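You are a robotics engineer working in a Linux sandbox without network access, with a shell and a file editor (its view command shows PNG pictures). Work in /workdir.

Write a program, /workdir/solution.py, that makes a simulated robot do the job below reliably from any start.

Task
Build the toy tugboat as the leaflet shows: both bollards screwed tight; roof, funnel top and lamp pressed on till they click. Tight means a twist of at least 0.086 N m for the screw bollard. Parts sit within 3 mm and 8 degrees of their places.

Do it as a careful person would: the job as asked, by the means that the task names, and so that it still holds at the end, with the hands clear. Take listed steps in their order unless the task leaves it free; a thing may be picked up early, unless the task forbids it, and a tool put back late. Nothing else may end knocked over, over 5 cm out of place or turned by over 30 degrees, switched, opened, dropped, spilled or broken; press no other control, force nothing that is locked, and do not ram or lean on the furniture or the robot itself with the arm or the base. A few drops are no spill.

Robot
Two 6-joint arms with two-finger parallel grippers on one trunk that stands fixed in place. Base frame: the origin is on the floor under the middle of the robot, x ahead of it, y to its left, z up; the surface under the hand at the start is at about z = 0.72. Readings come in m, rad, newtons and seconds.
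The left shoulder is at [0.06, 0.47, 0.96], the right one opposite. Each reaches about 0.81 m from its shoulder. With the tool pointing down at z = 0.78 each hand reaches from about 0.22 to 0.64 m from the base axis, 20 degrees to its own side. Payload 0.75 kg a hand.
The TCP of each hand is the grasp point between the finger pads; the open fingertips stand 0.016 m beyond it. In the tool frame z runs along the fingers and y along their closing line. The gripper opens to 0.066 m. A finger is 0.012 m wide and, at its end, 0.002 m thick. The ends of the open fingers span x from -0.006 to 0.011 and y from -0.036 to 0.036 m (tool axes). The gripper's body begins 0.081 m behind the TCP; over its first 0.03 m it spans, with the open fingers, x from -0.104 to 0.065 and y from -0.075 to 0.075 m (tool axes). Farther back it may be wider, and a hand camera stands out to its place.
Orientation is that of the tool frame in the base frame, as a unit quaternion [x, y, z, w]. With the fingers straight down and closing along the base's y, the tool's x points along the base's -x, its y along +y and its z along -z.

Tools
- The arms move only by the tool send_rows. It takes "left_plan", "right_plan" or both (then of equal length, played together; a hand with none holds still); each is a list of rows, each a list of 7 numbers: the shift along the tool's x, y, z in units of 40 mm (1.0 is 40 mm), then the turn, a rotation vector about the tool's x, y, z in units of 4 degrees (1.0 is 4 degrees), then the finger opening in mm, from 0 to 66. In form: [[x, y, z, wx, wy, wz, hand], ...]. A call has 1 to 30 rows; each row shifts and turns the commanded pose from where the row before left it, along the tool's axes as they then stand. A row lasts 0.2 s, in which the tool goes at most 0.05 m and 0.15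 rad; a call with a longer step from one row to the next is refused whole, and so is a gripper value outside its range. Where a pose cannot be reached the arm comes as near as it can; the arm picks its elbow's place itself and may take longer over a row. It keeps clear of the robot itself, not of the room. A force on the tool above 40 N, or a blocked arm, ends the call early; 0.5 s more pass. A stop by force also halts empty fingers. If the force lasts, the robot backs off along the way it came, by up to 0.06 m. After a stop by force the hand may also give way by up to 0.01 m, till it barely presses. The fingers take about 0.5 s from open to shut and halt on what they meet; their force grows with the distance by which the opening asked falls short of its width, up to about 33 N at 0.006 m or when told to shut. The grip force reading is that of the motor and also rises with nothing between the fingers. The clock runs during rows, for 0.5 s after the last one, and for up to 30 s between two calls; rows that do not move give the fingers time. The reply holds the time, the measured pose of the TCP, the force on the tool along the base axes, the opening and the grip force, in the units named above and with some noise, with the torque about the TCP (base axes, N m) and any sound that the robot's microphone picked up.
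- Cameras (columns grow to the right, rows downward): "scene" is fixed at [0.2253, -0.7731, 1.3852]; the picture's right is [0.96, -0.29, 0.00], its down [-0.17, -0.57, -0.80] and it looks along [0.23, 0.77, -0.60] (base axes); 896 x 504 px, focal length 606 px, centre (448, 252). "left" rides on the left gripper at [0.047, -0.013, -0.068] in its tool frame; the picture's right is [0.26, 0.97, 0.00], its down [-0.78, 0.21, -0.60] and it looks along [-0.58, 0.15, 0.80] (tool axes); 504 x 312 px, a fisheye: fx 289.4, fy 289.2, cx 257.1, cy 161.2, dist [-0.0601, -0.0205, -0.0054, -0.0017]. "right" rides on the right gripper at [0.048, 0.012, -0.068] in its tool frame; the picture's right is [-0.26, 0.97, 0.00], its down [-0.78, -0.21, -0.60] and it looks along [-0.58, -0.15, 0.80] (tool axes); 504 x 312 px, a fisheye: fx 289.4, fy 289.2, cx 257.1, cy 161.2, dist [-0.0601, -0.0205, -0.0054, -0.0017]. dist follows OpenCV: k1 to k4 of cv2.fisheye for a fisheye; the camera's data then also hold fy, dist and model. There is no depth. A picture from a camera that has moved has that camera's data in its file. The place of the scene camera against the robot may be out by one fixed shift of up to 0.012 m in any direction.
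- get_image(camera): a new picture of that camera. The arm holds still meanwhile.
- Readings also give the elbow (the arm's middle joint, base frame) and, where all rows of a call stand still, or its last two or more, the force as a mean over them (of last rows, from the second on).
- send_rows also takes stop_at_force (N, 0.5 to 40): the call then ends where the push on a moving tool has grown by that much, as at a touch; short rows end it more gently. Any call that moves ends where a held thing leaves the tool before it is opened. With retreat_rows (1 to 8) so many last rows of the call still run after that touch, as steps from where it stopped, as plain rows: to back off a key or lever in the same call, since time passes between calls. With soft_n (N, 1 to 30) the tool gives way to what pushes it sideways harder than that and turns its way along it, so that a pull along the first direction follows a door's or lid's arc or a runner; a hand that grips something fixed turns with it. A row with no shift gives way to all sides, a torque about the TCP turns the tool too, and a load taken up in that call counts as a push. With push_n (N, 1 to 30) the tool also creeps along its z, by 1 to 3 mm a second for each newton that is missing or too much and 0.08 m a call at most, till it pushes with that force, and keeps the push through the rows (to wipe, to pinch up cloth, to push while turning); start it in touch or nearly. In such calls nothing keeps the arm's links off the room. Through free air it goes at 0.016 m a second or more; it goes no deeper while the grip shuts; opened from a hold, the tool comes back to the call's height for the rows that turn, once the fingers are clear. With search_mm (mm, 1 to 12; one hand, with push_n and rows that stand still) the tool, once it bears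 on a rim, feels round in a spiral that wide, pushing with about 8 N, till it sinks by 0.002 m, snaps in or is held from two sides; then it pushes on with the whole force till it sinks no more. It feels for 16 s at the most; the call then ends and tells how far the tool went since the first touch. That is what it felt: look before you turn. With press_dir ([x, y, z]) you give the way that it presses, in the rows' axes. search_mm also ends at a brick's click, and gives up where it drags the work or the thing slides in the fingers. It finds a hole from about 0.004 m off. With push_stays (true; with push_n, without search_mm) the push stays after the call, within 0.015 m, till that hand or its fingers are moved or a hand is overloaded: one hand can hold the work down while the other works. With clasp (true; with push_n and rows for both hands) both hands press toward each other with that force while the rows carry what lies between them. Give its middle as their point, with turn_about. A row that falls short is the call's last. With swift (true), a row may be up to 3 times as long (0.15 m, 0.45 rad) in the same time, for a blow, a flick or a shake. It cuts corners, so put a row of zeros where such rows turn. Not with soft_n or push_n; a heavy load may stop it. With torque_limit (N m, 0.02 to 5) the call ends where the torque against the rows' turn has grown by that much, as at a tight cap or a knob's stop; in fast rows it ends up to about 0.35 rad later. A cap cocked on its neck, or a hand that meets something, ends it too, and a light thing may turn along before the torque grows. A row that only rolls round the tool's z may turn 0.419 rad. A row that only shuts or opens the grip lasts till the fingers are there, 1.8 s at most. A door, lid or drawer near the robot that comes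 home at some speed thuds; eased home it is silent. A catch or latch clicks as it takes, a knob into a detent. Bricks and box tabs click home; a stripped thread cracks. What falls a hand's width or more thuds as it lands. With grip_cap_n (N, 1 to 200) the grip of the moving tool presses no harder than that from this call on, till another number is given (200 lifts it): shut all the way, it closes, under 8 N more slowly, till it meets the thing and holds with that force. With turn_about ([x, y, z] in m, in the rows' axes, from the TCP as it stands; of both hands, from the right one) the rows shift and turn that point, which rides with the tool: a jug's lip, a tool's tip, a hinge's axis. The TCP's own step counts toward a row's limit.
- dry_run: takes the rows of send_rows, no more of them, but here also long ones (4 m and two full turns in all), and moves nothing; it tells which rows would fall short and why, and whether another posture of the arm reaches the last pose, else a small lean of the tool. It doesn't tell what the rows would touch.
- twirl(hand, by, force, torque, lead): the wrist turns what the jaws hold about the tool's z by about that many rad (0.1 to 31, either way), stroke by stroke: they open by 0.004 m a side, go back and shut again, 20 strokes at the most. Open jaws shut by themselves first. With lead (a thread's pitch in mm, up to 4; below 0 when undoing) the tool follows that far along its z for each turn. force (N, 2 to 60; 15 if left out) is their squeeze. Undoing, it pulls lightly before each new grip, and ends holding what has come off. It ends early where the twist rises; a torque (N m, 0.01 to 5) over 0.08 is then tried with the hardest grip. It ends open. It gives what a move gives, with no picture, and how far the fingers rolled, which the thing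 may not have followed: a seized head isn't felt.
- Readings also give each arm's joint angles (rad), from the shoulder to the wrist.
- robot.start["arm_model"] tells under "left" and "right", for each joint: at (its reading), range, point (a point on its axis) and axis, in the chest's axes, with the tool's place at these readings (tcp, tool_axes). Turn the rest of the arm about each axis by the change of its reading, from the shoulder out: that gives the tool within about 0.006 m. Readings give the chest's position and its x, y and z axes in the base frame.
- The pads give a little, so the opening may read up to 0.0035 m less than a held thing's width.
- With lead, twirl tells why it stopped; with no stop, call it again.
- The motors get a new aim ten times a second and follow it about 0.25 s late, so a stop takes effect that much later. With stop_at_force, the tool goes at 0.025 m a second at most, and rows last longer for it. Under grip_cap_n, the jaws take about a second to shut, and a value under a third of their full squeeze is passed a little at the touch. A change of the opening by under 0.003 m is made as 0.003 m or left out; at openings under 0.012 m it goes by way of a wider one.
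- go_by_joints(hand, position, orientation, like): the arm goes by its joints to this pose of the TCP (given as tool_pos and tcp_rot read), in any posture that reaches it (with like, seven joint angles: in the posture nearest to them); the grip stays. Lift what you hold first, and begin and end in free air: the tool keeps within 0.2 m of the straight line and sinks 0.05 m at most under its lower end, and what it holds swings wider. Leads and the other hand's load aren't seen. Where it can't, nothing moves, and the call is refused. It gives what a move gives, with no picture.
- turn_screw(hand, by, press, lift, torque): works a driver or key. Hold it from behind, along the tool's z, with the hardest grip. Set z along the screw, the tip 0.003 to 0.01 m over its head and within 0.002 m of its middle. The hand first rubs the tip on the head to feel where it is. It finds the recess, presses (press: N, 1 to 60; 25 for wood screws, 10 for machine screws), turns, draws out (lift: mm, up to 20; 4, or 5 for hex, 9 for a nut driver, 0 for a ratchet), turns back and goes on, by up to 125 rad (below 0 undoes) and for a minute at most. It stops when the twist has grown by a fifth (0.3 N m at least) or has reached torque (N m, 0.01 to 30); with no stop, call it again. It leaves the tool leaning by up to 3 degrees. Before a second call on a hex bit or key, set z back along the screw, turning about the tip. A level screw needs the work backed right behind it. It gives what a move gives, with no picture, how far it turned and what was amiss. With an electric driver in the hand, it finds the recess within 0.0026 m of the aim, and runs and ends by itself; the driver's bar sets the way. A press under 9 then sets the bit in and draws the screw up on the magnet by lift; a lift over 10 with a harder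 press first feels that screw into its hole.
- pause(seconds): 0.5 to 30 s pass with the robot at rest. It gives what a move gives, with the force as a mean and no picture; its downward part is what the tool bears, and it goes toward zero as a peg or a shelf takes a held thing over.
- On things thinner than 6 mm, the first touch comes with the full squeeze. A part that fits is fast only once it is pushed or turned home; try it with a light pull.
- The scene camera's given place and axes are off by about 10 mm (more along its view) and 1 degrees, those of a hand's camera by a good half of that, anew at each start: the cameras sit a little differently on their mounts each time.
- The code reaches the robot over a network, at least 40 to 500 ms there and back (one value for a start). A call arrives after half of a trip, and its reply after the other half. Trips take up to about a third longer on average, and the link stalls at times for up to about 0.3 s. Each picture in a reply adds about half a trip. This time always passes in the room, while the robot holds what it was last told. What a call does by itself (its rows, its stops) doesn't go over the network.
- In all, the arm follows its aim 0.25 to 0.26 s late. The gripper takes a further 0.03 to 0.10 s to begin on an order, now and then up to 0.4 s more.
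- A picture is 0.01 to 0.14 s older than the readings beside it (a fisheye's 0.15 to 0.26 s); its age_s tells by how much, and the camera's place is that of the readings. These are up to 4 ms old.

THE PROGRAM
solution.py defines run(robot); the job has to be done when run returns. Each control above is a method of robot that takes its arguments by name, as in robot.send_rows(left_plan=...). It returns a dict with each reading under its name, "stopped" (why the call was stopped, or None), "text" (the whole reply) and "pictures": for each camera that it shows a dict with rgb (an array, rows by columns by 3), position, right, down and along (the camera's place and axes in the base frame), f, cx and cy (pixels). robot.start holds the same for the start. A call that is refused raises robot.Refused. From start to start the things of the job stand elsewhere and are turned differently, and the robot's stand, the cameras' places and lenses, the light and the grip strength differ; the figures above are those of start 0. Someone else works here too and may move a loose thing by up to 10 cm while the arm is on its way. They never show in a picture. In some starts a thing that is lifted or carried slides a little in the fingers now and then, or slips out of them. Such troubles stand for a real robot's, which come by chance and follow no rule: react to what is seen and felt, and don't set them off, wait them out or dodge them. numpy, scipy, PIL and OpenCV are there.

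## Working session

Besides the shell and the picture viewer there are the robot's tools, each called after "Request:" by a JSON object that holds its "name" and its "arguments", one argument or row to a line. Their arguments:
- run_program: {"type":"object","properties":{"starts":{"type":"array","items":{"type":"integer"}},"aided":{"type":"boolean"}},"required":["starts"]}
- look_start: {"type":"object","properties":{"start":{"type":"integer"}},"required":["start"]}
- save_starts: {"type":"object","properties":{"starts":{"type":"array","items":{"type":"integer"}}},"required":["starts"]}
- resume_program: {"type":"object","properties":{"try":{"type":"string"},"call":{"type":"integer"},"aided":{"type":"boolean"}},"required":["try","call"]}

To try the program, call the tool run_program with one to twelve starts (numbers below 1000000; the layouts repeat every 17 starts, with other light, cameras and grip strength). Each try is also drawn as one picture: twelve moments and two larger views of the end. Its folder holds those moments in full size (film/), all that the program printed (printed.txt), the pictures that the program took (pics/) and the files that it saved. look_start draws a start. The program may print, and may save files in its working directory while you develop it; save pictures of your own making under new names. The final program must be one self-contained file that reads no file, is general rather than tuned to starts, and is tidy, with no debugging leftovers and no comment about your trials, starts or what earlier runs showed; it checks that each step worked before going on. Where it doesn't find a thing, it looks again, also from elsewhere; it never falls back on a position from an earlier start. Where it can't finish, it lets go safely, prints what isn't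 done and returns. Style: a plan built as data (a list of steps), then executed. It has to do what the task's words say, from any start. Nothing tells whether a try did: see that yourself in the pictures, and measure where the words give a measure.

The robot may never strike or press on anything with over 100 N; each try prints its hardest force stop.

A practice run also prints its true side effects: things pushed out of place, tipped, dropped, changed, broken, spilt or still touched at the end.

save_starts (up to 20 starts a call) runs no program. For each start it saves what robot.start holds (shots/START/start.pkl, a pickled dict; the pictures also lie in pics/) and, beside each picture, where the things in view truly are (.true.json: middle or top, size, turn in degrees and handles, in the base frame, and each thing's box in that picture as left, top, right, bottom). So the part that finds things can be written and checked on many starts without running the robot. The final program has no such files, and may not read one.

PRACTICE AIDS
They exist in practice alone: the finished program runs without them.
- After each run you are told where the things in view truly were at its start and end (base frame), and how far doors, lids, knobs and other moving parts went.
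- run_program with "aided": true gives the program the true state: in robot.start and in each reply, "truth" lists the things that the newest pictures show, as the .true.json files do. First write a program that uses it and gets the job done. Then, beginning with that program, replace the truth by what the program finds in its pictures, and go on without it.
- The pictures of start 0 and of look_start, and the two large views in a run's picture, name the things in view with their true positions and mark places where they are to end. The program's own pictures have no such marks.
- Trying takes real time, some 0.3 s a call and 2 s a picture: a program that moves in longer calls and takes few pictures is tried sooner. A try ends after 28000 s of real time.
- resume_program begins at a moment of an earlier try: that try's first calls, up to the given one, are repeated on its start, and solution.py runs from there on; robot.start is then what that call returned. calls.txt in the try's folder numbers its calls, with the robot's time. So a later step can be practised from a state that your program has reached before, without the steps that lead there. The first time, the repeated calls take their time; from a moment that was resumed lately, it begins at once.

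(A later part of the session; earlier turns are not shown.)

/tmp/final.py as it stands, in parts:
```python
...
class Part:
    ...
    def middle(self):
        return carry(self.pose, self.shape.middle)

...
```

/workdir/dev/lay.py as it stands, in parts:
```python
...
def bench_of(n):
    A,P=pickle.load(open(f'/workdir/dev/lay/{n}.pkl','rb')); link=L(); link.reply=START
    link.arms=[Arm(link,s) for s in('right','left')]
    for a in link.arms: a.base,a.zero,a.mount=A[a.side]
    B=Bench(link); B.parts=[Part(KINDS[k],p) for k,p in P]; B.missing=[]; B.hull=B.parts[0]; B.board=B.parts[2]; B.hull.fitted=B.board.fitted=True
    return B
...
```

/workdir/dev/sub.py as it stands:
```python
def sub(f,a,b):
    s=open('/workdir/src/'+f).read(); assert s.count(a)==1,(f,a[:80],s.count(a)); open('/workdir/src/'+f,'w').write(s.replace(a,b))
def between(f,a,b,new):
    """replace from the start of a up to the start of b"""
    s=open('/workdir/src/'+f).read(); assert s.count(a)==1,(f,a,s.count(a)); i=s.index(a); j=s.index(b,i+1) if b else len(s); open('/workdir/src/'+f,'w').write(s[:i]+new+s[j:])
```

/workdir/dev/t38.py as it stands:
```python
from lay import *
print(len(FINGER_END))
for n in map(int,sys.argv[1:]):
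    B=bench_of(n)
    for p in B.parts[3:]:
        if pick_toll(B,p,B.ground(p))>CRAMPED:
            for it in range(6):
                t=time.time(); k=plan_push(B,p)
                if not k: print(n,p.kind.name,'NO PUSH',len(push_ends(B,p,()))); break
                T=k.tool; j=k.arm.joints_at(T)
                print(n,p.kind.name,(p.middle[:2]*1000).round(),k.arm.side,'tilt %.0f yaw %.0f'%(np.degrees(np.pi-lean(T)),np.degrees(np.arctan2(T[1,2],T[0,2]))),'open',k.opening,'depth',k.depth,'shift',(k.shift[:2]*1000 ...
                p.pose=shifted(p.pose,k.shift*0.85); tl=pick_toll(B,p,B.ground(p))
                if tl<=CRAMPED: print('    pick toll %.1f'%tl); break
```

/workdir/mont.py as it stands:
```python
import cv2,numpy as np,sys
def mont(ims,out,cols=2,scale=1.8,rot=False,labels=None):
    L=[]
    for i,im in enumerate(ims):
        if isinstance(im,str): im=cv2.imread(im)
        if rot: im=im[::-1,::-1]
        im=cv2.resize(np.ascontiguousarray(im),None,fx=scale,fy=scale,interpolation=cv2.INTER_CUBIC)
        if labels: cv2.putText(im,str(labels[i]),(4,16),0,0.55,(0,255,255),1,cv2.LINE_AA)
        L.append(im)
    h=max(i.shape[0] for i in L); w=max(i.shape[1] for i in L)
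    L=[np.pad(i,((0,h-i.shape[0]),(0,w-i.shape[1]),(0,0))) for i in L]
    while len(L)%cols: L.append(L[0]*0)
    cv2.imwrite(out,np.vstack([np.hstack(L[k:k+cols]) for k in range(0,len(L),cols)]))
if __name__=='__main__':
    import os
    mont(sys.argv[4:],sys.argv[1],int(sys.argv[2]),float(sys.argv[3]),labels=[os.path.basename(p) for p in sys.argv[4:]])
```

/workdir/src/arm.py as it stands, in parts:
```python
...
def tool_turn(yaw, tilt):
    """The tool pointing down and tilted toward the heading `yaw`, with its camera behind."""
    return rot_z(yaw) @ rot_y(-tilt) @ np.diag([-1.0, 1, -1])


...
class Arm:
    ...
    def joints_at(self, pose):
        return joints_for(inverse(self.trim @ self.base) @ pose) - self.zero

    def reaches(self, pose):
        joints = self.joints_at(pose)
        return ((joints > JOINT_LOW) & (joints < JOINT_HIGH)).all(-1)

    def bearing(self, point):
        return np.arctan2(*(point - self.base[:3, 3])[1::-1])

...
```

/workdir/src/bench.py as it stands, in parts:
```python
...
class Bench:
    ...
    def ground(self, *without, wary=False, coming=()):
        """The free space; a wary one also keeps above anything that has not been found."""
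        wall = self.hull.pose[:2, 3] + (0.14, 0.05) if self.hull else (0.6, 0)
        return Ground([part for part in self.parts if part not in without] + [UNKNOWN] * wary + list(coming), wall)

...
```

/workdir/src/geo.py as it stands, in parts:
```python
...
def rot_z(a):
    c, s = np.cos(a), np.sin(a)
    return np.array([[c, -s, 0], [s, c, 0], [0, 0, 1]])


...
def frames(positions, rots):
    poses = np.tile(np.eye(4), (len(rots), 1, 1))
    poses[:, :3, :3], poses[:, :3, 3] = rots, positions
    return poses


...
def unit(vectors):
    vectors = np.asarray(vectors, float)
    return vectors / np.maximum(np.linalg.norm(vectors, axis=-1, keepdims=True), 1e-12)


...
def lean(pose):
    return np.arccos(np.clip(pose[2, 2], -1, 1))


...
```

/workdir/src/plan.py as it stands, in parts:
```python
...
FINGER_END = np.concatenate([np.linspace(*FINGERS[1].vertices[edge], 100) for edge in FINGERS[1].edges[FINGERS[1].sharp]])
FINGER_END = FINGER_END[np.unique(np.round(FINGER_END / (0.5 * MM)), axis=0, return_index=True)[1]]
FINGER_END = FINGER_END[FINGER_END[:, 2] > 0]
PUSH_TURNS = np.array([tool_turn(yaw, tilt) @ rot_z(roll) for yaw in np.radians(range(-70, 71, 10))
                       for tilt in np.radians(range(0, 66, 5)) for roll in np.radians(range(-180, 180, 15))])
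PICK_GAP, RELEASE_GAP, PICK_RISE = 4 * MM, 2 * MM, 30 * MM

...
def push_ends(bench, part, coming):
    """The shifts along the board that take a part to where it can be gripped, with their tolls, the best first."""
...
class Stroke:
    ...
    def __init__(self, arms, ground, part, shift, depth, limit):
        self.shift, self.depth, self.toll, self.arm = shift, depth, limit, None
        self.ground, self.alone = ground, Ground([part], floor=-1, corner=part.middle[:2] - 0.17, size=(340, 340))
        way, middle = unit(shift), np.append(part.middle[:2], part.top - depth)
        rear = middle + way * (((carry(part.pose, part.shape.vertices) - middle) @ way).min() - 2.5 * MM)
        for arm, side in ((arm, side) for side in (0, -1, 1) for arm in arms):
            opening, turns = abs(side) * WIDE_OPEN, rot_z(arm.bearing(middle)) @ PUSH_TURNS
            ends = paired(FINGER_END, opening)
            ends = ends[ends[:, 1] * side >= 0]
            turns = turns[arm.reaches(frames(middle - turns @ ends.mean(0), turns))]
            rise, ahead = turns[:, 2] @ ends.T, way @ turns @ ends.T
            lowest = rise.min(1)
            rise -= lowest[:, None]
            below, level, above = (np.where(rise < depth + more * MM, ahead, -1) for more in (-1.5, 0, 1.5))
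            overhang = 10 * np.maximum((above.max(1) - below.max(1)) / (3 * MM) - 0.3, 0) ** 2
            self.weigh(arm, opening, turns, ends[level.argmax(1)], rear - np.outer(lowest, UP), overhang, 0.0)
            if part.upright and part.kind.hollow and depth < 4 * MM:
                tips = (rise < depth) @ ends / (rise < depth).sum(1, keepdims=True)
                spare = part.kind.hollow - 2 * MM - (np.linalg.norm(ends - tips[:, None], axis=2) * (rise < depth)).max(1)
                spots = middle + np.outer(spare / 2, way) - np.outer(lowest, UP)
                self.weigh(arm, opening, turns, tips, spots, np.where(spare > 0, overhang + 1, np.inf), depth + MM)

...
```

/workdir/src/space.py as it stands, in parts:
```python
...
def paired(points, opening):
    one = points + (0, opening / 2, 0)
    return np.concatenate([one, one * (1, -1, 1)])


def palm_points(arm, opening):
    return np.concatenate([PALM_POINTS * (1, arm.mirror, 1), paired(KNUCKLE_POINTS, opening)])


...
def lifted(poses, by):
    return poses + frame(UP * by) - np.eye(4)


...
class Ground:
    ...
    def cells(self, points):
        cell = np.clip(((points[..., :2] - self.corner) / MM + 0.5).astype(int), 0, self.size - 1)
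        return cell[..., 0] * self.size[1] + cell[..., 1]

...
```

```bash
cd /workdir && grep -v "steer\|in hand\|  look\|opened\|found\|saved\|stroke" runs/029_start12/log.txt | cut -c1-200 | head -60; cd dev && python3 t38.py 12 16
```

```text
  79 time survey 110 real 167 cpu 25
  79 funnel top push right 40.00 [-0.7 34.4 14.2] [-3.8 -21.7 0.0] toll 21.20 at [-1.0 -5.7 6.5]
  89   pushed 4.74 [-0.8 -0.1 3.4] [5.1 3.7 -2.1]
 101   seek [655.5 -90.1 743.0] [funnel top] o0101 o0101 o0101
 101 funnel top push right 40.00 [-0.7 34.4 14.2] [-3.8 -21.7 0.0] toll 21.50 at [-1.0 -5.7 6.5]
 111   pushed 8.06 [-0.3 1.7 6.4] [4.7 2.9 -0.9]
 123   seek [655.9 -90.1 743.0] [funnel top] o0123 o0123 o0123
 123 time clearing the way 229 real 411 cpu 106
 123 STEP aft ballast weight
 123 ballast weight left tilt 40.00 toll 3.69 
 133   gripped 27.30 27.70 1.36 0.61
 137 !! setback aft ballast weight the left arm was stopped: stopped in row 9 (left hand): the held thing left the tool; the commanded pose is now the measured one
 139 STEP aft ballast weight
 148   seek [589.8 169.7 743.0] [ballast weight] o0148 o0148 o0148
 148 ballast weight left tilt -40.00 toll 4.60 
 155   gripped 27.30 27.70 1.17 1.53
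 169   put True -1.38 0.89
 173   sits? [135.7 136.3 136.4] 0.33 -0.19 1.21 None/boat/[0.6 0.5 -0.3] o0173
 173 time aft ballast weight 343 real 514 cpu 111
 173 STEP fore ballast weight
 173 ballast weight left tilt 10.00 toll 10.66 relay
 182   gripped 27.30 27.70 1.10 -0.03
 197 ballast weight right tilt 35.00 toll 2.41 
 202   audit paddle wheel 0.03 o0202
 208   gripped 27.30 27.70 1.05 0.27
 222   put True 0.04 0.89
 226   sits? [109.4 51.5 110.0] 0.35 0.08 1.30 None/boat/[0.2 0.3 -0.3] o0226
 226 time fore ballast weight 429 real 594 cpu 115
 226 STEP deck
 239   seek [418.4 173.6 743.0] [paddle wheel] o0239 o0239 o0239
 239 deck right tilt 45.00 toll 6.40 
 248   gripped 46.20 46.20 0.36 1.57
 265   put True 1.48 0.53
 269   sits? [123.9 122.9 124.8] 0.61 0.80 0.17 None/boat/[0.0 -0.3 -0.4] o0269
 269 time deck 501 real 661 cpu 119
 269 STEP aft bollard
 269 bollard left tilt 15.00 toll 0.73 
 278   gripped 24.50 25.10 0.98 0.85
 282 !! setback aft bollard the left arm was stopped: stopped in row 4 (left hand): the held thing left the tool; the commanded pose is now the measured one
 284 STEP aft bollard
 295   seek [504.1 220.0 743.0] [bollard] o0295 o0295 o0295
 295 bollard left tilt 15.00 toll 0.74 
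 302   gripped 24.50 25.10 0.93 1.29
 317   put True 7.59 0.58
 321   sits? [113.9 113.9 115.2] 0.27 7.44 0.58 None/boat/[0.4 0.6 -0.6] o0321
 324   screw left 15 25.00 [0.1 0.1 7.4 0.5 -0.1 45.3] to go 37.07
 452       stop the left arm was stopped: stopped in row 14 (left hand): the torque grew by the amount asked; the commanded pose is now the measured one
 458       stop the left arm was stopped: stopped in row 3 (left hand): the torque grew by the amount asked; the commanded pose is now the measured one
 463   sits? [113.3 113.8 113.3] 0.25 0.54 0.29 None/boat/[0.1 0.8 0.1] o0463
 463 time aft bollard 839 real 1178 cpu 127
 463 STEP fore bollard
 463 bollard left tilt -0.00 toll 7.89 relay
 470   gripped 24.50 25.10 1.33 0.82
 484 bollard right tilt 10.00 toll 0.49 
 493   gripped 24.50 25.10 0.62 0.42
 506   put True 7.08 0.36
 510   sits? [113.2 111.5 110.9] 0.54 5.98 1.15 None/boat/[0.9 2.2 0.6] o0510
 513   screw right 19 20.00 [-0.2 0.2 6.0 0.9 0.3 -0.4] to go 30.40
 626       stop the right arm was stopped: stopped in row 3 (right hand): the torque grew by the amount asked; the commanded pose is now the measured one
 632       stop the right arm was stopped: stopped in row 3 (right hand): the torque grew by the amount asked; the commanded pose is now the measured one
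164
12 funnel top NO PUSH 12
16 red funnel ring [611. -25.] right tilt 45 yaw 49 open 0.066 depth 0.0033 shift [ -0. -22.] toll 47.9 over 35.9 dip 0.000 [0.73 1.23 0.65 0.19 0.48 0.23] room [4] [4] 5s
16 red funnel ring [611. -44.] right tilt 40 yaw 48 open 0.0 depth 0.005 shift [  7. -39.] toll 21.0 over 12.9 dip 0.000 [0.65 1.21 0.71 0.21 0.54 0.69] room [5] [4] 6s
    pick toll 1.9
```

Request:
{"name": "look_start", "arguments": {
  "start": 12
}}

```text
clock: 0.0
left_tool_pos: [0.3942, 0.2866, 0.9983]
left_tcp_rot: [0.002, 1.0, 0.006, -0.01]
left_force: [0.2, 0.5, -0.7]
left_ft_torque: [0.04, -0.02, 0.0]
left_opening: 0.0661
left_grip_force: 0.1
left_joint angles: [0.503, 0.105, 0.0, 1.648, 0.0, 1.412, 0.499]
left_elbow: [0.1391, 0.4261, 1.252]
right_tool_pos: [0.2823, -0.0608, 1.0699]
right_tcp_rot: [-0.002, 1.0, -0.011, -0.005]
right_force: [0.0, -0.9, -0.1]
right_ft_torque: [-0.04, -0.01, 0.01]
right_opening: 0.0661
right_grip_force: 0.1
right_joint angles: [1.073, 0.419, 0.0, 0.951, 0.0, 1.794, 1.068]
right_elbow: [0.1439, -0.3152, 1.2102]
chest position: [-0.0001, -0.0001, 0.96]
chest axes: [[1.0, 0.0, 0.0], [0.0, 1.0, 0.0], [0.0, 0.0, 1.0]]
pictures: runs/030_start12/pics/000_scene.png, runs/030_start12/pics/000_right.png, runs/030_start12/pics/000_left.png
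```

View /workdir/runs/030_start12/pics/000_scene.png

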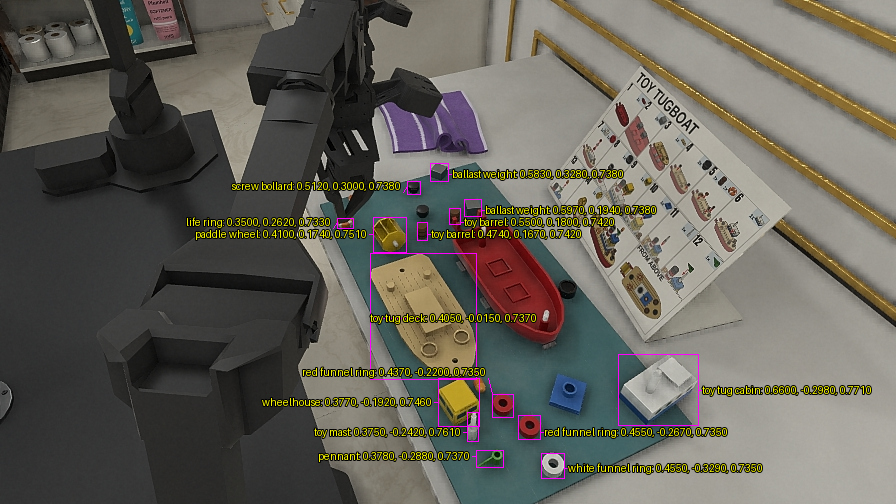

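```bash
cd /workdir && ls runs/029_start12 | grep jpg | head -12 && ./m.sh 029_start12 2 1 89 101 111 123 2>&1 | tail -2; cat m.sh
```

```text
o0084.jpg
o0101.jpg
o0104.jpg
o0123.jpg
o0128.jpg
o0134.jpg
o0148.jpg
o0151.jpg
o0156.jpg
o0161.jpg
o0163.jpg
o0173.jpg
>  - Expected Ptr<cv::UMat> for argument 'src'

#!/bin/bash
# m.sh RUN cols scale n...
r=$(ls -d /workdir/runs/$1* | head -1); c=$2; s=$3; shift 3; f=""; for n in "$@"; do f="$f $r/o$(printf %04d $n).jpg"; done
python3 /workdir/mont.py /workdir/v/a.png $c $s $f
```

```bash
cd /workdir/dev && cat > t40.py <<'EOF'
from lay import *
import plan
def need(g,T,pts,k=0):
    out=[]
    for s in range(0,len(T),200):
        t=T[s:s+200]; placed=pts@t[:,:3,:3].transpose(0,2,1)+(t[:,None,:3,3]-UP*g.floor)
        out.append((g.maps[g.cells(placed),k]-placed[...,2]).max(1))
    return np.concatenate(out)
B=bench_of(12); p=max([p for p in B.parts if p.kind.name=='funnel top'],key=lambda p:p.middle[0]); g=B.ground(p); arm=B.arms[0]
print([(round(t,1),(s[:2]*1000).round().tolist()) for t,s in push_ends(B,p,())])
turns0=np.array([tool_turn(np.radians(y),np.radians(t))@rot_z(np.radians(r)) for y in range(0,100,3) for t in range(26,70,2) for r in range(-180,180,10)])
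depth=3.3*MM; way=unit(np.array([-0.17,-1,0])); middle=np.append(p.middle[:2],p.top-depth)
for side in(0,-1,1):
  for op in ((0,) if side==0 else (0.02,0.035,0.05,0.066)):
    ends=paired(FINGER_END,op); ends=ends[ends[:,1]*side>=0]
    turns=turns0[arm.reaches(frames(middle-turns0@ends.mean(0),turns0))]
    rise,ahead=turns[:,2]@ends.T,way@turns@ends.T; lowest=rise.min(1); rise-=lowest[:,None]
    below,level,above=(np.where(rise<depth+more*MM,ahead,-1) for more in(-1.5,0,1.5))
    over=(above.max(1)-below.max(1))/(3*MM)
    tips=(rise<depth)@ends/(rise<depth).sum(1,keepdims=True)
    spare=p.kind.hollow-2*MM-(np.linalg.norm(ends-tips[:,None],axis=2)*(rise<depth)).max(1)
    spots=middle+np.outer(spare/2,way)-np.outer(lowest,UP)
    T=frames(spots-(turns@tips[...,None])[...,0]*(1,1,0),turns)
    ok=arm.reaches(T)&arm.reaches(lifted(T,PICK_RISE))&(spare>0)
    T,over,spare=T[ok],over[ok],spare[ok]
    N=np.array([need(g,T,paired(FINGER_POINTS,op),1),need(g,T,palm_points(arm,op),2)]).T*1000
    print('side',side,op,len(T),'free',(N.max(1)<0).sum())
    for i in np.argsort(N.max(1))[:3]: print('   tilt %.0f yaw %.0f roll %.0f'%(np.degrees(np.pi-lean(T[i])),np.degrees(np.arctan2(T[i,1,2],T[i,0,2])),np.degrees(np.arcsin(T[i,2,1]))),'cam',T[i,2,0].round(1),N[i].round(0),'over %.1f spare %.1f'%(over[i],spare[i]*1000),arm.joints_at(T[i]).round(2))
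EOF
python3 t40.py
```

```text
[(6.0, [16.0, -94.0]), (6.1, [-19.0, -108.0]), (6.1, [-0.0, -95.0]), (6.7, [-38.0, -103.0]), (7.4, [14.0, -79.0]), (9.2, [-16.0, -94.0]), (14.9, [-0.0, -80.0]), (15.8, [-32.0, -89.0]), (16.8, [11.0, -64.0]), (18.6, [-14.0, -79.0]), (24.3, [-0.0, -65.0]), (25.2, [-27.0, -75.0])]
side 0 0 1226 free 0
   tilt 42 yaw 42 roll 20 cam -0.6 [-3.  5.] over 2.0 spare 3.3 [0.58 1.21 0.72 0.14 0.53 0.18]
   tilt 42 yaw 39 roll 13 cam -0.6 [2. 5.] over 1.8 spare 3.8 [0.59 1.2  0.73 0.06 0.51 0.13]
   tilt 42 yaw 33 roll 7 cam -0.7 [5. 5.] over 1.6 spare 4.4 [ 0.62  1.2   0.74 -0.13  0.5   0.22]
side -1 0.02 2778 free 0
   tilt 46 yaw 48 roll 21 cam -0.6 [2. 2.] over 2.3 spare 3.4 [ 0.57  1.19  0.78  0.4   0.47 -0.13]
   tilt 48 yaw 54 roll 29 cam -0.6 [-4.  5.] over 3.0 spare 2.0 [ 0.54  1.21  0.75  0.59  0.52 -0.22]
   tilt 42 yaw 39 roll 13 cam -0.6 [6. 5.] over 1.8 spare 4.6 [0.61 1.2  0.71 0.03 0.52 0.17]
side -1 0.035 2873 free 0
   tilt 46 yaw 48 roll 21 cam -0.6 [2. 2.] over 2.3 spare 3.4 [ 0.58  1.19  0.77  0.37  0.47 -0.1 ]
   tilt 48 yaw 54 roll 29 cam -0.6 [-5.  3.] over 3.0 spare 2.0 [ 0.55  1.21  0.75  0.57  0.52 -0.2 ]
   tilt 50 yaw 57 roll 36 cam -0.5 [-13.   4.] over 3.4 spare 0.1 [ 0.53  1.22  0.72  0.69  0.54 -0.17]
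side -1 0.05 3106 free 2
   tilt 48 yaw 57 roll 29 cam -0.6 [-5. -9.] over 3.0 spare 2.0 [ 0.55  1.22  0.71  0.6   0.57 -0.24]
   tilt 50 yaw 57 roll 29 cam -0.6 [-5. -1.] over 3.4 spare 1.2 [ 0.55  1.2   0.76  0.7   0.53 -0.34]
   tilt 50 yaw 60 roll 29 cam -0.6 [-3.  1.] over 3.4 spare 1.2 [ 0.53  1.22  0.72  0.72  0.58 -0.4 ]
side -1 0.066 3420 free 4
   tilt 48 yaw 57 roll 29 cam -0.6 [-7. -9.] over 3.0 spare 2.0 [ 0.56  1.21  0.71  0.58  0.57 -0.22]
   tilt 52 yaw 60 roll 30 cam -0.6 [ -6. -11.] over 3.3 spare 0.0 [ 0.54  1.2   0.77  0.81  0.54 -0.48]
   tilt 50 yaw 60 roll 29 cam -0.6 [ -5. -15.] over 3.4 spare 1.2 [ 0.54  1.21  0.73  0.71  0.58 -0.38]
side 1 0.02 2787 free 0
   tilt 40 yaw 30 roll 13 cam -0.6 [1. 2.] over 0.6 spare 6.0 [ 0.61  1.2   0.73 -0.18  0.55  0.47]
   tilt 40 yaw 27 roll 13 cam -0.6 [1. 2.] over 0.5 spare 6.0 [ 0.62  1.2   0.73 -0.26  0.55  0.59]
   tilt 40 yaw 36 roll 19 cam -0.6 [-3.  3.] over 0.6 spare 5.9 [ 0.59  1.2   0.74 -0.02  0.54  0.4 ]
side 1 0.035 2890 free 3
   tilt 38 yaw 33 roll 18 cam -0.5 [-2. -5.] over 0.5 spare 5.9 [ 0.59  1.2   0.71 -0.08  0.59  0.51]
   tilt 38 yaw 30 roll 18 cam -0.5 [-2. -1.] over 0.5 spare 5.9 [ 0.6   1.2   0.73 -0.16  0.58  0.62]
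   tilt 40 yaw 33 roll 19 cam -0.6 [-1. -1.] over 0.5 spare 5.9 [ 0.59  1.18  0.78 -0.08  0.51  0.51]
side 1 0.05 3112 free 2
   tilt 38 yaw 24 roll 12 cam -0.6 [-0. -2.] over 0.4 spare 6.3 [ 0.61  1.19  0.74 -0.29  0.59  0.65]
   tilt 38 yaw 21 roll 12 cam -0.6 [-0. -5.] over 0.3 spare 6.3 [ 0.62  1.19  0.74 -0.36  0.61  0.75]
   tilt 38 yaw 18 roll 12 cam -0.6 [ 0. -1.] over 0.3 spare 6.3 [ 0.64  1.19  0.73 -0.42  0.63  0.86]
side 1 0.066 3418 free 0
   tilt 36 yaw 15 roll 12 cam -0.6 [ 1. -7.] over 0.2 spare 5.9 [ 0.63  1.2   0.71 -0.43  0.69  0.9 ]
   tilt 36 yaw 18 roll 12 cam -0.6 [ 1. -7.] over 0.3 spare 5.9 [ 0.62  1.2   0.72 -0.37  0.67  0.81]
   tilt 38 yaw 18 roll 12 cam -0.6 [ 1. -5.] over 0.3 spare 6.3 [ 0.63  1.17  0.78 -0.42  0.6   0.85]
```

```bash
cd /workdir/dev && python3 - <<'EOF'
from sub import *
between('plan.py','PUSH_TURNS =','PICK_GAP,','''PUSH_TURNS = Rotation.from_euler("ZYZ", np.random.default_rng(0).uniform((-1.2, 2.0, -np.pi), (1.2, np.pi, np.pi), (90000, 3))).as_matrix()
''')
sub('plan.py','''        for arm, side in ((arm, side) for side in (0, -1, 1) for arm in arms):
            opening, turns = abs(side) * WIDE_OPEN, rot_z(arm.bearing(middle)) @ PUSH_TURNS
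''','''        for arm, side in ((arm, side) for side in (0, -0.55, 0.55, -1, 1) for arm in arms):
            opening, turns = abs(side) * WIDE_OPEN, rot_z(arm.bearing(middle)) @ PUSH_TURNS
''')
sub('plan.py','''ends.mean(0), turns))]
''','''ends.mean(0), turns))][:3000]
''')
EOF
python3 t38.py 12 16 5 6 9 13 15
```

```text
164
12 funnel top [659. -69.] right tilt 46 yaw 56 open 0.066 depth 0.0033 shift [ -4. -22.] toll 89.6 over 62.9 dip 0.004 [ 0.57  1.21  0.69  0.51  0.58 -0.18] room [3] [3] 32s
12 funnel top [656. -87.] right tilt 31 yaw 30 open 0.036300000000000006 depth 0.0033 shift [  4. -22.] toll 13.4 over 1.1 dip 0.004 [ 0.58  1.2   0.67 -0.12  0.75 -2.6 ] room [2] [5] 38s
12 funnel top [ 659. -105.] right tilt 32 yaw 28 open 0.066 depth 0.0033 shift [  4. -22.] toll 4.7 over 1.0 dip 0.004 [ 0.53  1.18  0.72 -0.11  0.72  0.24] room [5] [5] 32s
12 funnel top [ 662. -124.] right tilt 44 yaw 47 open 0.036300000000000006 depth 0.007 shift [  6. -34.] toll 7.6 over 0.6 dip 0.000 [0.53 1.22 0.69 0.33 0.55 0.39] room [5] [5] 22s
    pick toll 1.9
16 red funnel ring [611. -25.] right tilt 46 yaw 47 open 0.036300000000000006 depth 0.0033 shift [ -0. -22.] toll 45.9 over 34.7 dip 0.000 [0.71 1.21 0.72 0.17 0.42 0.24] room [4] [4] 35s
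16 red funnel ring [611. -44.] right tilt 43 yaw 39 open 0.0 depth 0.007 shift [-14. -38.] toll 11.8 over 1.3 dip 0.000 [ 0.68  1.23  0.7  -0.01  0.46  1.03] room [5] [4] 23s
    pick toll 7.6
5 ballast weight [553. -18.] right tilt 44 yaw 89 open 0.066 depth 0.007 shift [-7. 39.] toll 2.1 over 0.0 dip 0.000 [ 0.59  1.05  1.    0.85  0.82 -0.72] room [5] [6] 19s
    pick toll 3.7
6 red funnel ring [601.  48.] left tilt 30 yaw -31 open 0.066 depth 0.005 shift [ 7. 39.] toll 5.1 over 0.0 dip 0.000 [-0.67  1.2   0.69  0.14  0.72 -0.49] room [4] [5] 29s
6 red funnel ring [607.  81.] left tilt 26 yaw -6 open 0.066 depth 0.007 shift [ 0. 40.] toll 4.2 over 0.0 dip 0.000 [-0.68  1.19  0.68  0.36  0.89 -0.83] room [5] [5] 20s
    pick toll 2.2
6 funnel top [602.  -7.] right tilt 33 yaw 32 open 0.036300000000000006 depth 0.0033 shift [ -8. -21.] toll 6.4 over 1.7 dip 0.004 [ 0.69  1.19  0.71 -0.09  0.69 -2.3 ] room [5] [5] 44s
6 funnel top [595. -25.] right tilt 30 yaw 26 open 0.036300000000000006 depth 0.0033 shift [ -4. -22.] toll 3.9 over 1.0 dip 0.004 [ 0.7   1.14  0.8  -0.15  0.72 -2.12] room [5] [5] 41s
    pick toll 5.0
9 red funnel ring [615. -99.] right tilt 32 yaw 23 open 0.0 depth 0.005 shift [-38. -14.] toll 7.4 over 4.8 dip 0.000 [ 0.61  1.17  0.73 -0.18  0.71  0.17] room [5] [5] 30s
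    pick toll 8.4
13 red funnel ring [562.   6.] right tilt 49 yaw 77 open 0.066 depth 0.007 shift [ 0. 40.] toll 3.4 over 0.0 dip 0.000 [ 0.6   1.07  1.03  1.11  0.62 -0.58] room [5] [5] 24s
    pick toll 8.7
13 lamp [ 238. -181.] right tilt 45 yaw 118 open 0.066 depth 0.007 shift [ 26. -31.] toll 3.1 over 0.0 dip 0.000 [0.63 0.6  2.15 1.39 0.82 0.23] room [5] [5] 21s
13 lamp [ 260. -207.] right tilt 0 yaw 80 open 0.066 depth 0.007 shift [ 22. -27.] toll 1.6 over 0.1 dip 0.000 [0.95 0.49 2.02 0.06 0.62 1.53] room [5] [6] 13s
    pick toll 0.6
15 red funnel ring [544.   3.] right tilt 37 yaw 79 open 0.066 depth 0.007 shift [ 7. 39.] toll 2.9 over 0.0 dip 0.000 [ 0.68  1.01  1.06  0.67  0.63 -0.61] room [5] [5] 20s
15 red funnel ring [550.  37.] left tilt 26 yaw -48 open 0.036300000000000006 depth 0.007 shift [ 6. 34.] toll 2.6 over 0.0 dip 0.000 [-0.68  1.14  0.78 -0.13  0.75 -0.03] room [5] [5] 15s
    pick toll 1.4
```

```bash
cd /workdir && for r in runs/02[89]_start*; do echo == $r; grep -B1 -A0 "stroke.*True" $r/log.txt | grep stroke | cut -c1-130; grep "setback.*bollard" $r/log.txt | cut -c1-150; done | head -120
```

```text
== runs/028_start12
 337 !! setback fore bollard the bollard did not come tight
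 346 !! setback fore bollard the bollard is not where it was
 385 !! setback fore bollard the right arm cannot follow its line
== runs/028_start13
 369 !! setback fore bollard the right arm was stopped: stopped in row 2 (right hand): the held thing left the tool; the commanded pose is now the mea
 539 !! setback fore bollard no bollard is to be seen
 773 !! setback fore bollard no bollard is to be seen
== runs/028_start15
 227 !! setback aft bollard the left arm was stopped: stopped in row 1 (left hand): the held thing left the tool; the commanded pose is now the measur
 265 !! setback aft bollard the bollard does not sit in its place
 304 !! setback aft bollard the left arm was stopped: stopped in row 11 (left hand): the held thing left the tool; the commanded pose is now the measu
 312 !! setback fore bollard the bollard is not where it was
 493 !! setback fore bollard the right arm was stopped: stopped in row 4 (right hand): the held thing left the tool; the commanded pose is now the mea
 571 !! setback fore bollard the right arm was stopped: stopped in row 16 (right hand): the held thing left the tool; the commanded pose is now the me
== runs/028_start16
 221 !! setback aft bollard the left arm was stopped: stopped in row 3 (left hand): the held thing left the tool; the commanded pose is now the measur
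 222 !! setback aft bollard the left arm was stopped: stopped in row 1 (left hand): the held thing left the tool; the commanded pose is now the measur
== runs/028_start6
 233 !! setback aft bollard the left arm was stopped: stopped in row 2 (left hand): the held thing left the tool; the commanded pose is now the measur
 262 !! setback aft bollard the left arm was stopped: stopped in row 3 (left hand): the held thing left the tool; the commanded pose is now the measur
 294 !! setback aft bollard the left arm was stopped: stopped in row 3 (left hand): the held thing left the tool; the commanded pose is now the measur
 306 !! setback fore bollard the left arm was stopped: stopped in row 6 (left hand): the held thing left the tool; the commanded pose is now the measu
 521 !! setback fore bollard the bollard did not come tight
 685 !! setback fore bollard the bollard does not sit in its place
== runs/028_start7
== runs/029_start0
 384     stroke 4 to go -3.44 True -0.08 [2.2 -0.7] 24.40 [-2.5 2.6 -0.7]
 390     stroke 0 to go -3.44 True -0.21 [2.0 0.0] 24.40 [-2.9 5.2 -0.7]
 525     stroke 2 to go -2.46 True -0.17 [1.4 -0.6] 24.40 [-0.5 -0.7 0.4]
 531     stroke 1 to go -2.59 True -0.25 [0.8 1.1] 24.40 [-0.9 -1.3 2.0]
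== runs/029_start12
 452     stroke 14 to go -1.15 True -0.22 [3.2 -4.4] 24.50 [2.3 -0.8 3.7]
 458     stroke 2 to go -1.41 True -0.14 [3.1 -2.4] 24.50 [-4.2 3.7 -1.0]
 626     stroke 1 to go -11.85 True -0.14 [2.3 0.8] 24.50 [-5.1 -2.6 -2.3]
 632     stroke 1 to go -11.98 True -0.20 [2.3 0.5] 24.50 [-4.3 -2.4 -2.6]
 282 !! setback aft bollard the left arm was stopped: stopped in row 4 (left hand): the held thing left the tool; the commanded pose is now the measur
== runs/029_start13
 337     stroke 5 to go 1.07 True -0.21 [1.7 1.6] 24.40 [2.1 0.2 4.4]
 343     stroke 0 to go 1.07 True -0.22 [0.5 1.7] 24.40 [1.3 0.0 4.4]
 459     stroke 3 to go -1.87 True -0.24 [1.4 1.8] 24.40 [0.6 1.6 1.6]
 465     stroke 0 to go -1.87 True -0.16 [0.9 1.1] 24.60 [0.4 0.4 3.3]
== runs/029_start14
 509     stroke 3 to go -2.52 True -0.16 [1.9 -0.3] 24.40 [-2.1 3.0 -1.3]
 515     stroke 0 to go -2.52 True -0.10 [0.3 -0.5] 24.70 [-3.3 3.4 -0.5]
 655     stroke 14 to go -6.26 True -0.26 [0.7 -0.1] 24.40 [-2.6 -1.3 0.8]
 661     stroke 2 to go -6.52 True -0.23 [1.4 0.6] 24.40 [-4.8 -1.7 -2.3]
== runs/029_start15
 306     stroke 6 to go 0.94 True -0.20 [1.6 1.9] 24.40 [0.9 0.4 1.4]
 312     stroke 0 to go 0.94 True -0.18 [0.5 2.1] 24.60 [0.3 -0.4 -0.1]
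 424     stroke 2 to go -3.61 True -0.16 [1.6 0.7] 24.40 [0.5 0.5 0.8]
 431     stroke 2 to go -3.87 True -0.17 [2.4 0.1] 24.40 [0.1 -0.4 0.7]
== runs/029_start16
 372     stroke 4 to go -0.36 True -0.16 [1.1 1.7] 24.60 [-0.2 -0.6 -0.1]
 378     stroke 1 to go -0.49 True -0.15 [0.7 1.9] 24.60 [3.1 -1.8 3.1]
 494     stroke 4 to go -1.61 True -0.21 [1.7 -1.2] 24.60 [-3.2 -3.3 -0.8]
 506     stroke 0 to go -2.26 True -0.27 [2.0 -1.6] 24.40 [-4.3 -3.4 -1.9]
 512     stroke 0 to go -2.26 True -0.24 [1.1 -0.8] 24.60 [-3.9 -4.0 -1.8]
== runs/029_start6
 536     stroke 3 to go -1.25 True -0.17 [0.3 0.6] 24.60 [-1.4 1.4 0.8]
 543     stroke 0 to go -1.25 True -0.15 [1.2 2.0] 24.80 [-1.2 1.6 0.9]
 705     stroke 3 to go -2.12 True -0.04 [2.7 0.1] 24.40 [-2.9 -2.4 -2.3]
 713     stroke 5 to go -2.77 True -0.18 [3.1 -1.4] 24.40 [-1.1 -0.8 0.1]
== runs/029_start7
 326     stroke 10 to go -0.17 True -0.16 [2.3 -0.5] 24.40 [-1.6 -0.7 3.1]
 332     stroke 0 to go -0.17 True -0.10 [2.7 -0.4] 24.80 [-5.3 -3.5 -1.6]
 467     stroke 5 to go -2.54 True -0.22 [1.4 0.4] 24.40 [-0.2 1.8 0.2]
 473     stroke 0 to go -2.54 True -0.26 [2.0 0.3] 24.40 [-0.9 -0.5 -0.5]
```

```bash
cd /workdir && cat runs/029_start*/log.txt | grep "stroke.*False" | awk '{print $8}' | sort -n | uniq -c; grep -A14 "screw left\|screw right" runs/029_start15/log.txt | grep -v steer | head -50
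```

```text
      6 -0.09
      3 -0.08
      4 -0.07
      3 -0.06
     10 -0.05
     11 -0.04
     10 -0.03
     10 -0.02
     10 -0.01
      7 -0.00
      8 0.00
     15 0.01
     15 0.02
     24 0.03
     28 0.04
     21 0.05
     24 0.06
     12 0.07
     11 0.08
      4 0.09
      4 0.10
      1 0.15
      1 0.19
      1 0.22
 229   screw left 25 0.00 [-0.2 -0.5 7.8 -0.5 0.6 0.1] to go 39.16
 234     stroke 24 to go 36.04 False 0.06 [1.6 0.4] 24.40 [3.2 -2.9 -1.9]
 240     stroke 24 to go 32.92 False 0.03 [1.9 0.5] 24.40 [4.3 -4.4 -0.3]
 246     stroke 24 to go 29.80 False 0.03 [1.9 0.6] 24.40 [4.0 -3.6 -0.1]
 252     stroke 24 to go 26.68 False 0.03 [2.2 1.0] 24.60 [2.7 -2.2 0.1]
 258     stroke 24 to go 23.56 False 0.06 [1.9 1.1] 24.60 [3.2 -2.3 1.3]
 264     stroke 24 to go 20.44 False 0.07 [1.7 1.3] 24.60 [4.2 -4.1 -0.2]
 270     stroke 24 to go 17.32 False 0.08 [2.0 1.9] 24.60 [1.6 -1.7 0.5]
 276     stroke 24 to go 14.20 False 0.04 [0.8 1.4] 24.60 [0.0 -0.9 0.4]
 282     stroke 24 to go 11.08 False 0.06 [1.1 1.6] 24.60 [1.9 -0.9 0.3]
 288     stroke 24 to go 7.96 False 0.05 [1.5 1.3] 24.60 [3.9 -3.5 0.2]
 294     stroke 24 to go 4.84 False 0.04 [2.1 1.8] 24.40 [2.3 -1.6 -0.6]
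 300     stroke 24 to go 1.72 False 0.03 [1.3 1.1] 24.40 [4.8 -3.8 -0.3]
--
 347   screw right 25 0.00 [0.3 -0.6 6.8 -0.0 0.0 -0.0] to go 34.09
 352     stroke 24 to go 30.97 False 0.04 [1.5 -0.4] 24.40 [3.1 3.6 -1.3]
 358     stroke 24 to go 27.85 False 0.08 [0.3 0.5] 24.40 [-0.4 1.6 -0.2]
 364     stroke 24 to go 24.73 False 0.02 [0.9 1.0] 24.40 [3.5 1.8 -0.5]
 370     stroke 24 to go 21.61 False 0.05 [1.8 1.1] 24.40 [2.3 1.3 -0.4]
 376     stroke 24 to go 18.49 False 0.04 [0.8 0.2] 24.40 [4.4 3.7 0.6]
 382     stroke 24 to go 15.37 False 0.03 [1.5 -0.1] 24.40 [4.1 3.4 0.1]
 388     stroke 24 to go 12.25 False 0.01 [0.8 0.5] 24.40 [1.2 1.3 0.1]
 394     stroke 24 to go 9.13 False 0.09 [1.2 0.8] 24.40 [2.9 2.2 0.3]
 400     stroke 24 to go 6.01 False 0.06 [1.3 0.9] 24.40 [0.9 -1.0 1.1]
 406     stroke 24 to go 2.89 False 0.03 [2.7 0.4] 24.40 [1.8 0.7 0.7]
 412     stroke 24 to go -0.23 False 0.04 [2.2 0.3] 24.40 [2.9 2.0 -0.1]
 418     stroke 24 to go -3.35 False 0.05 [2.3 0.0] 24.40 [1.9 0.6 -0.1]
```

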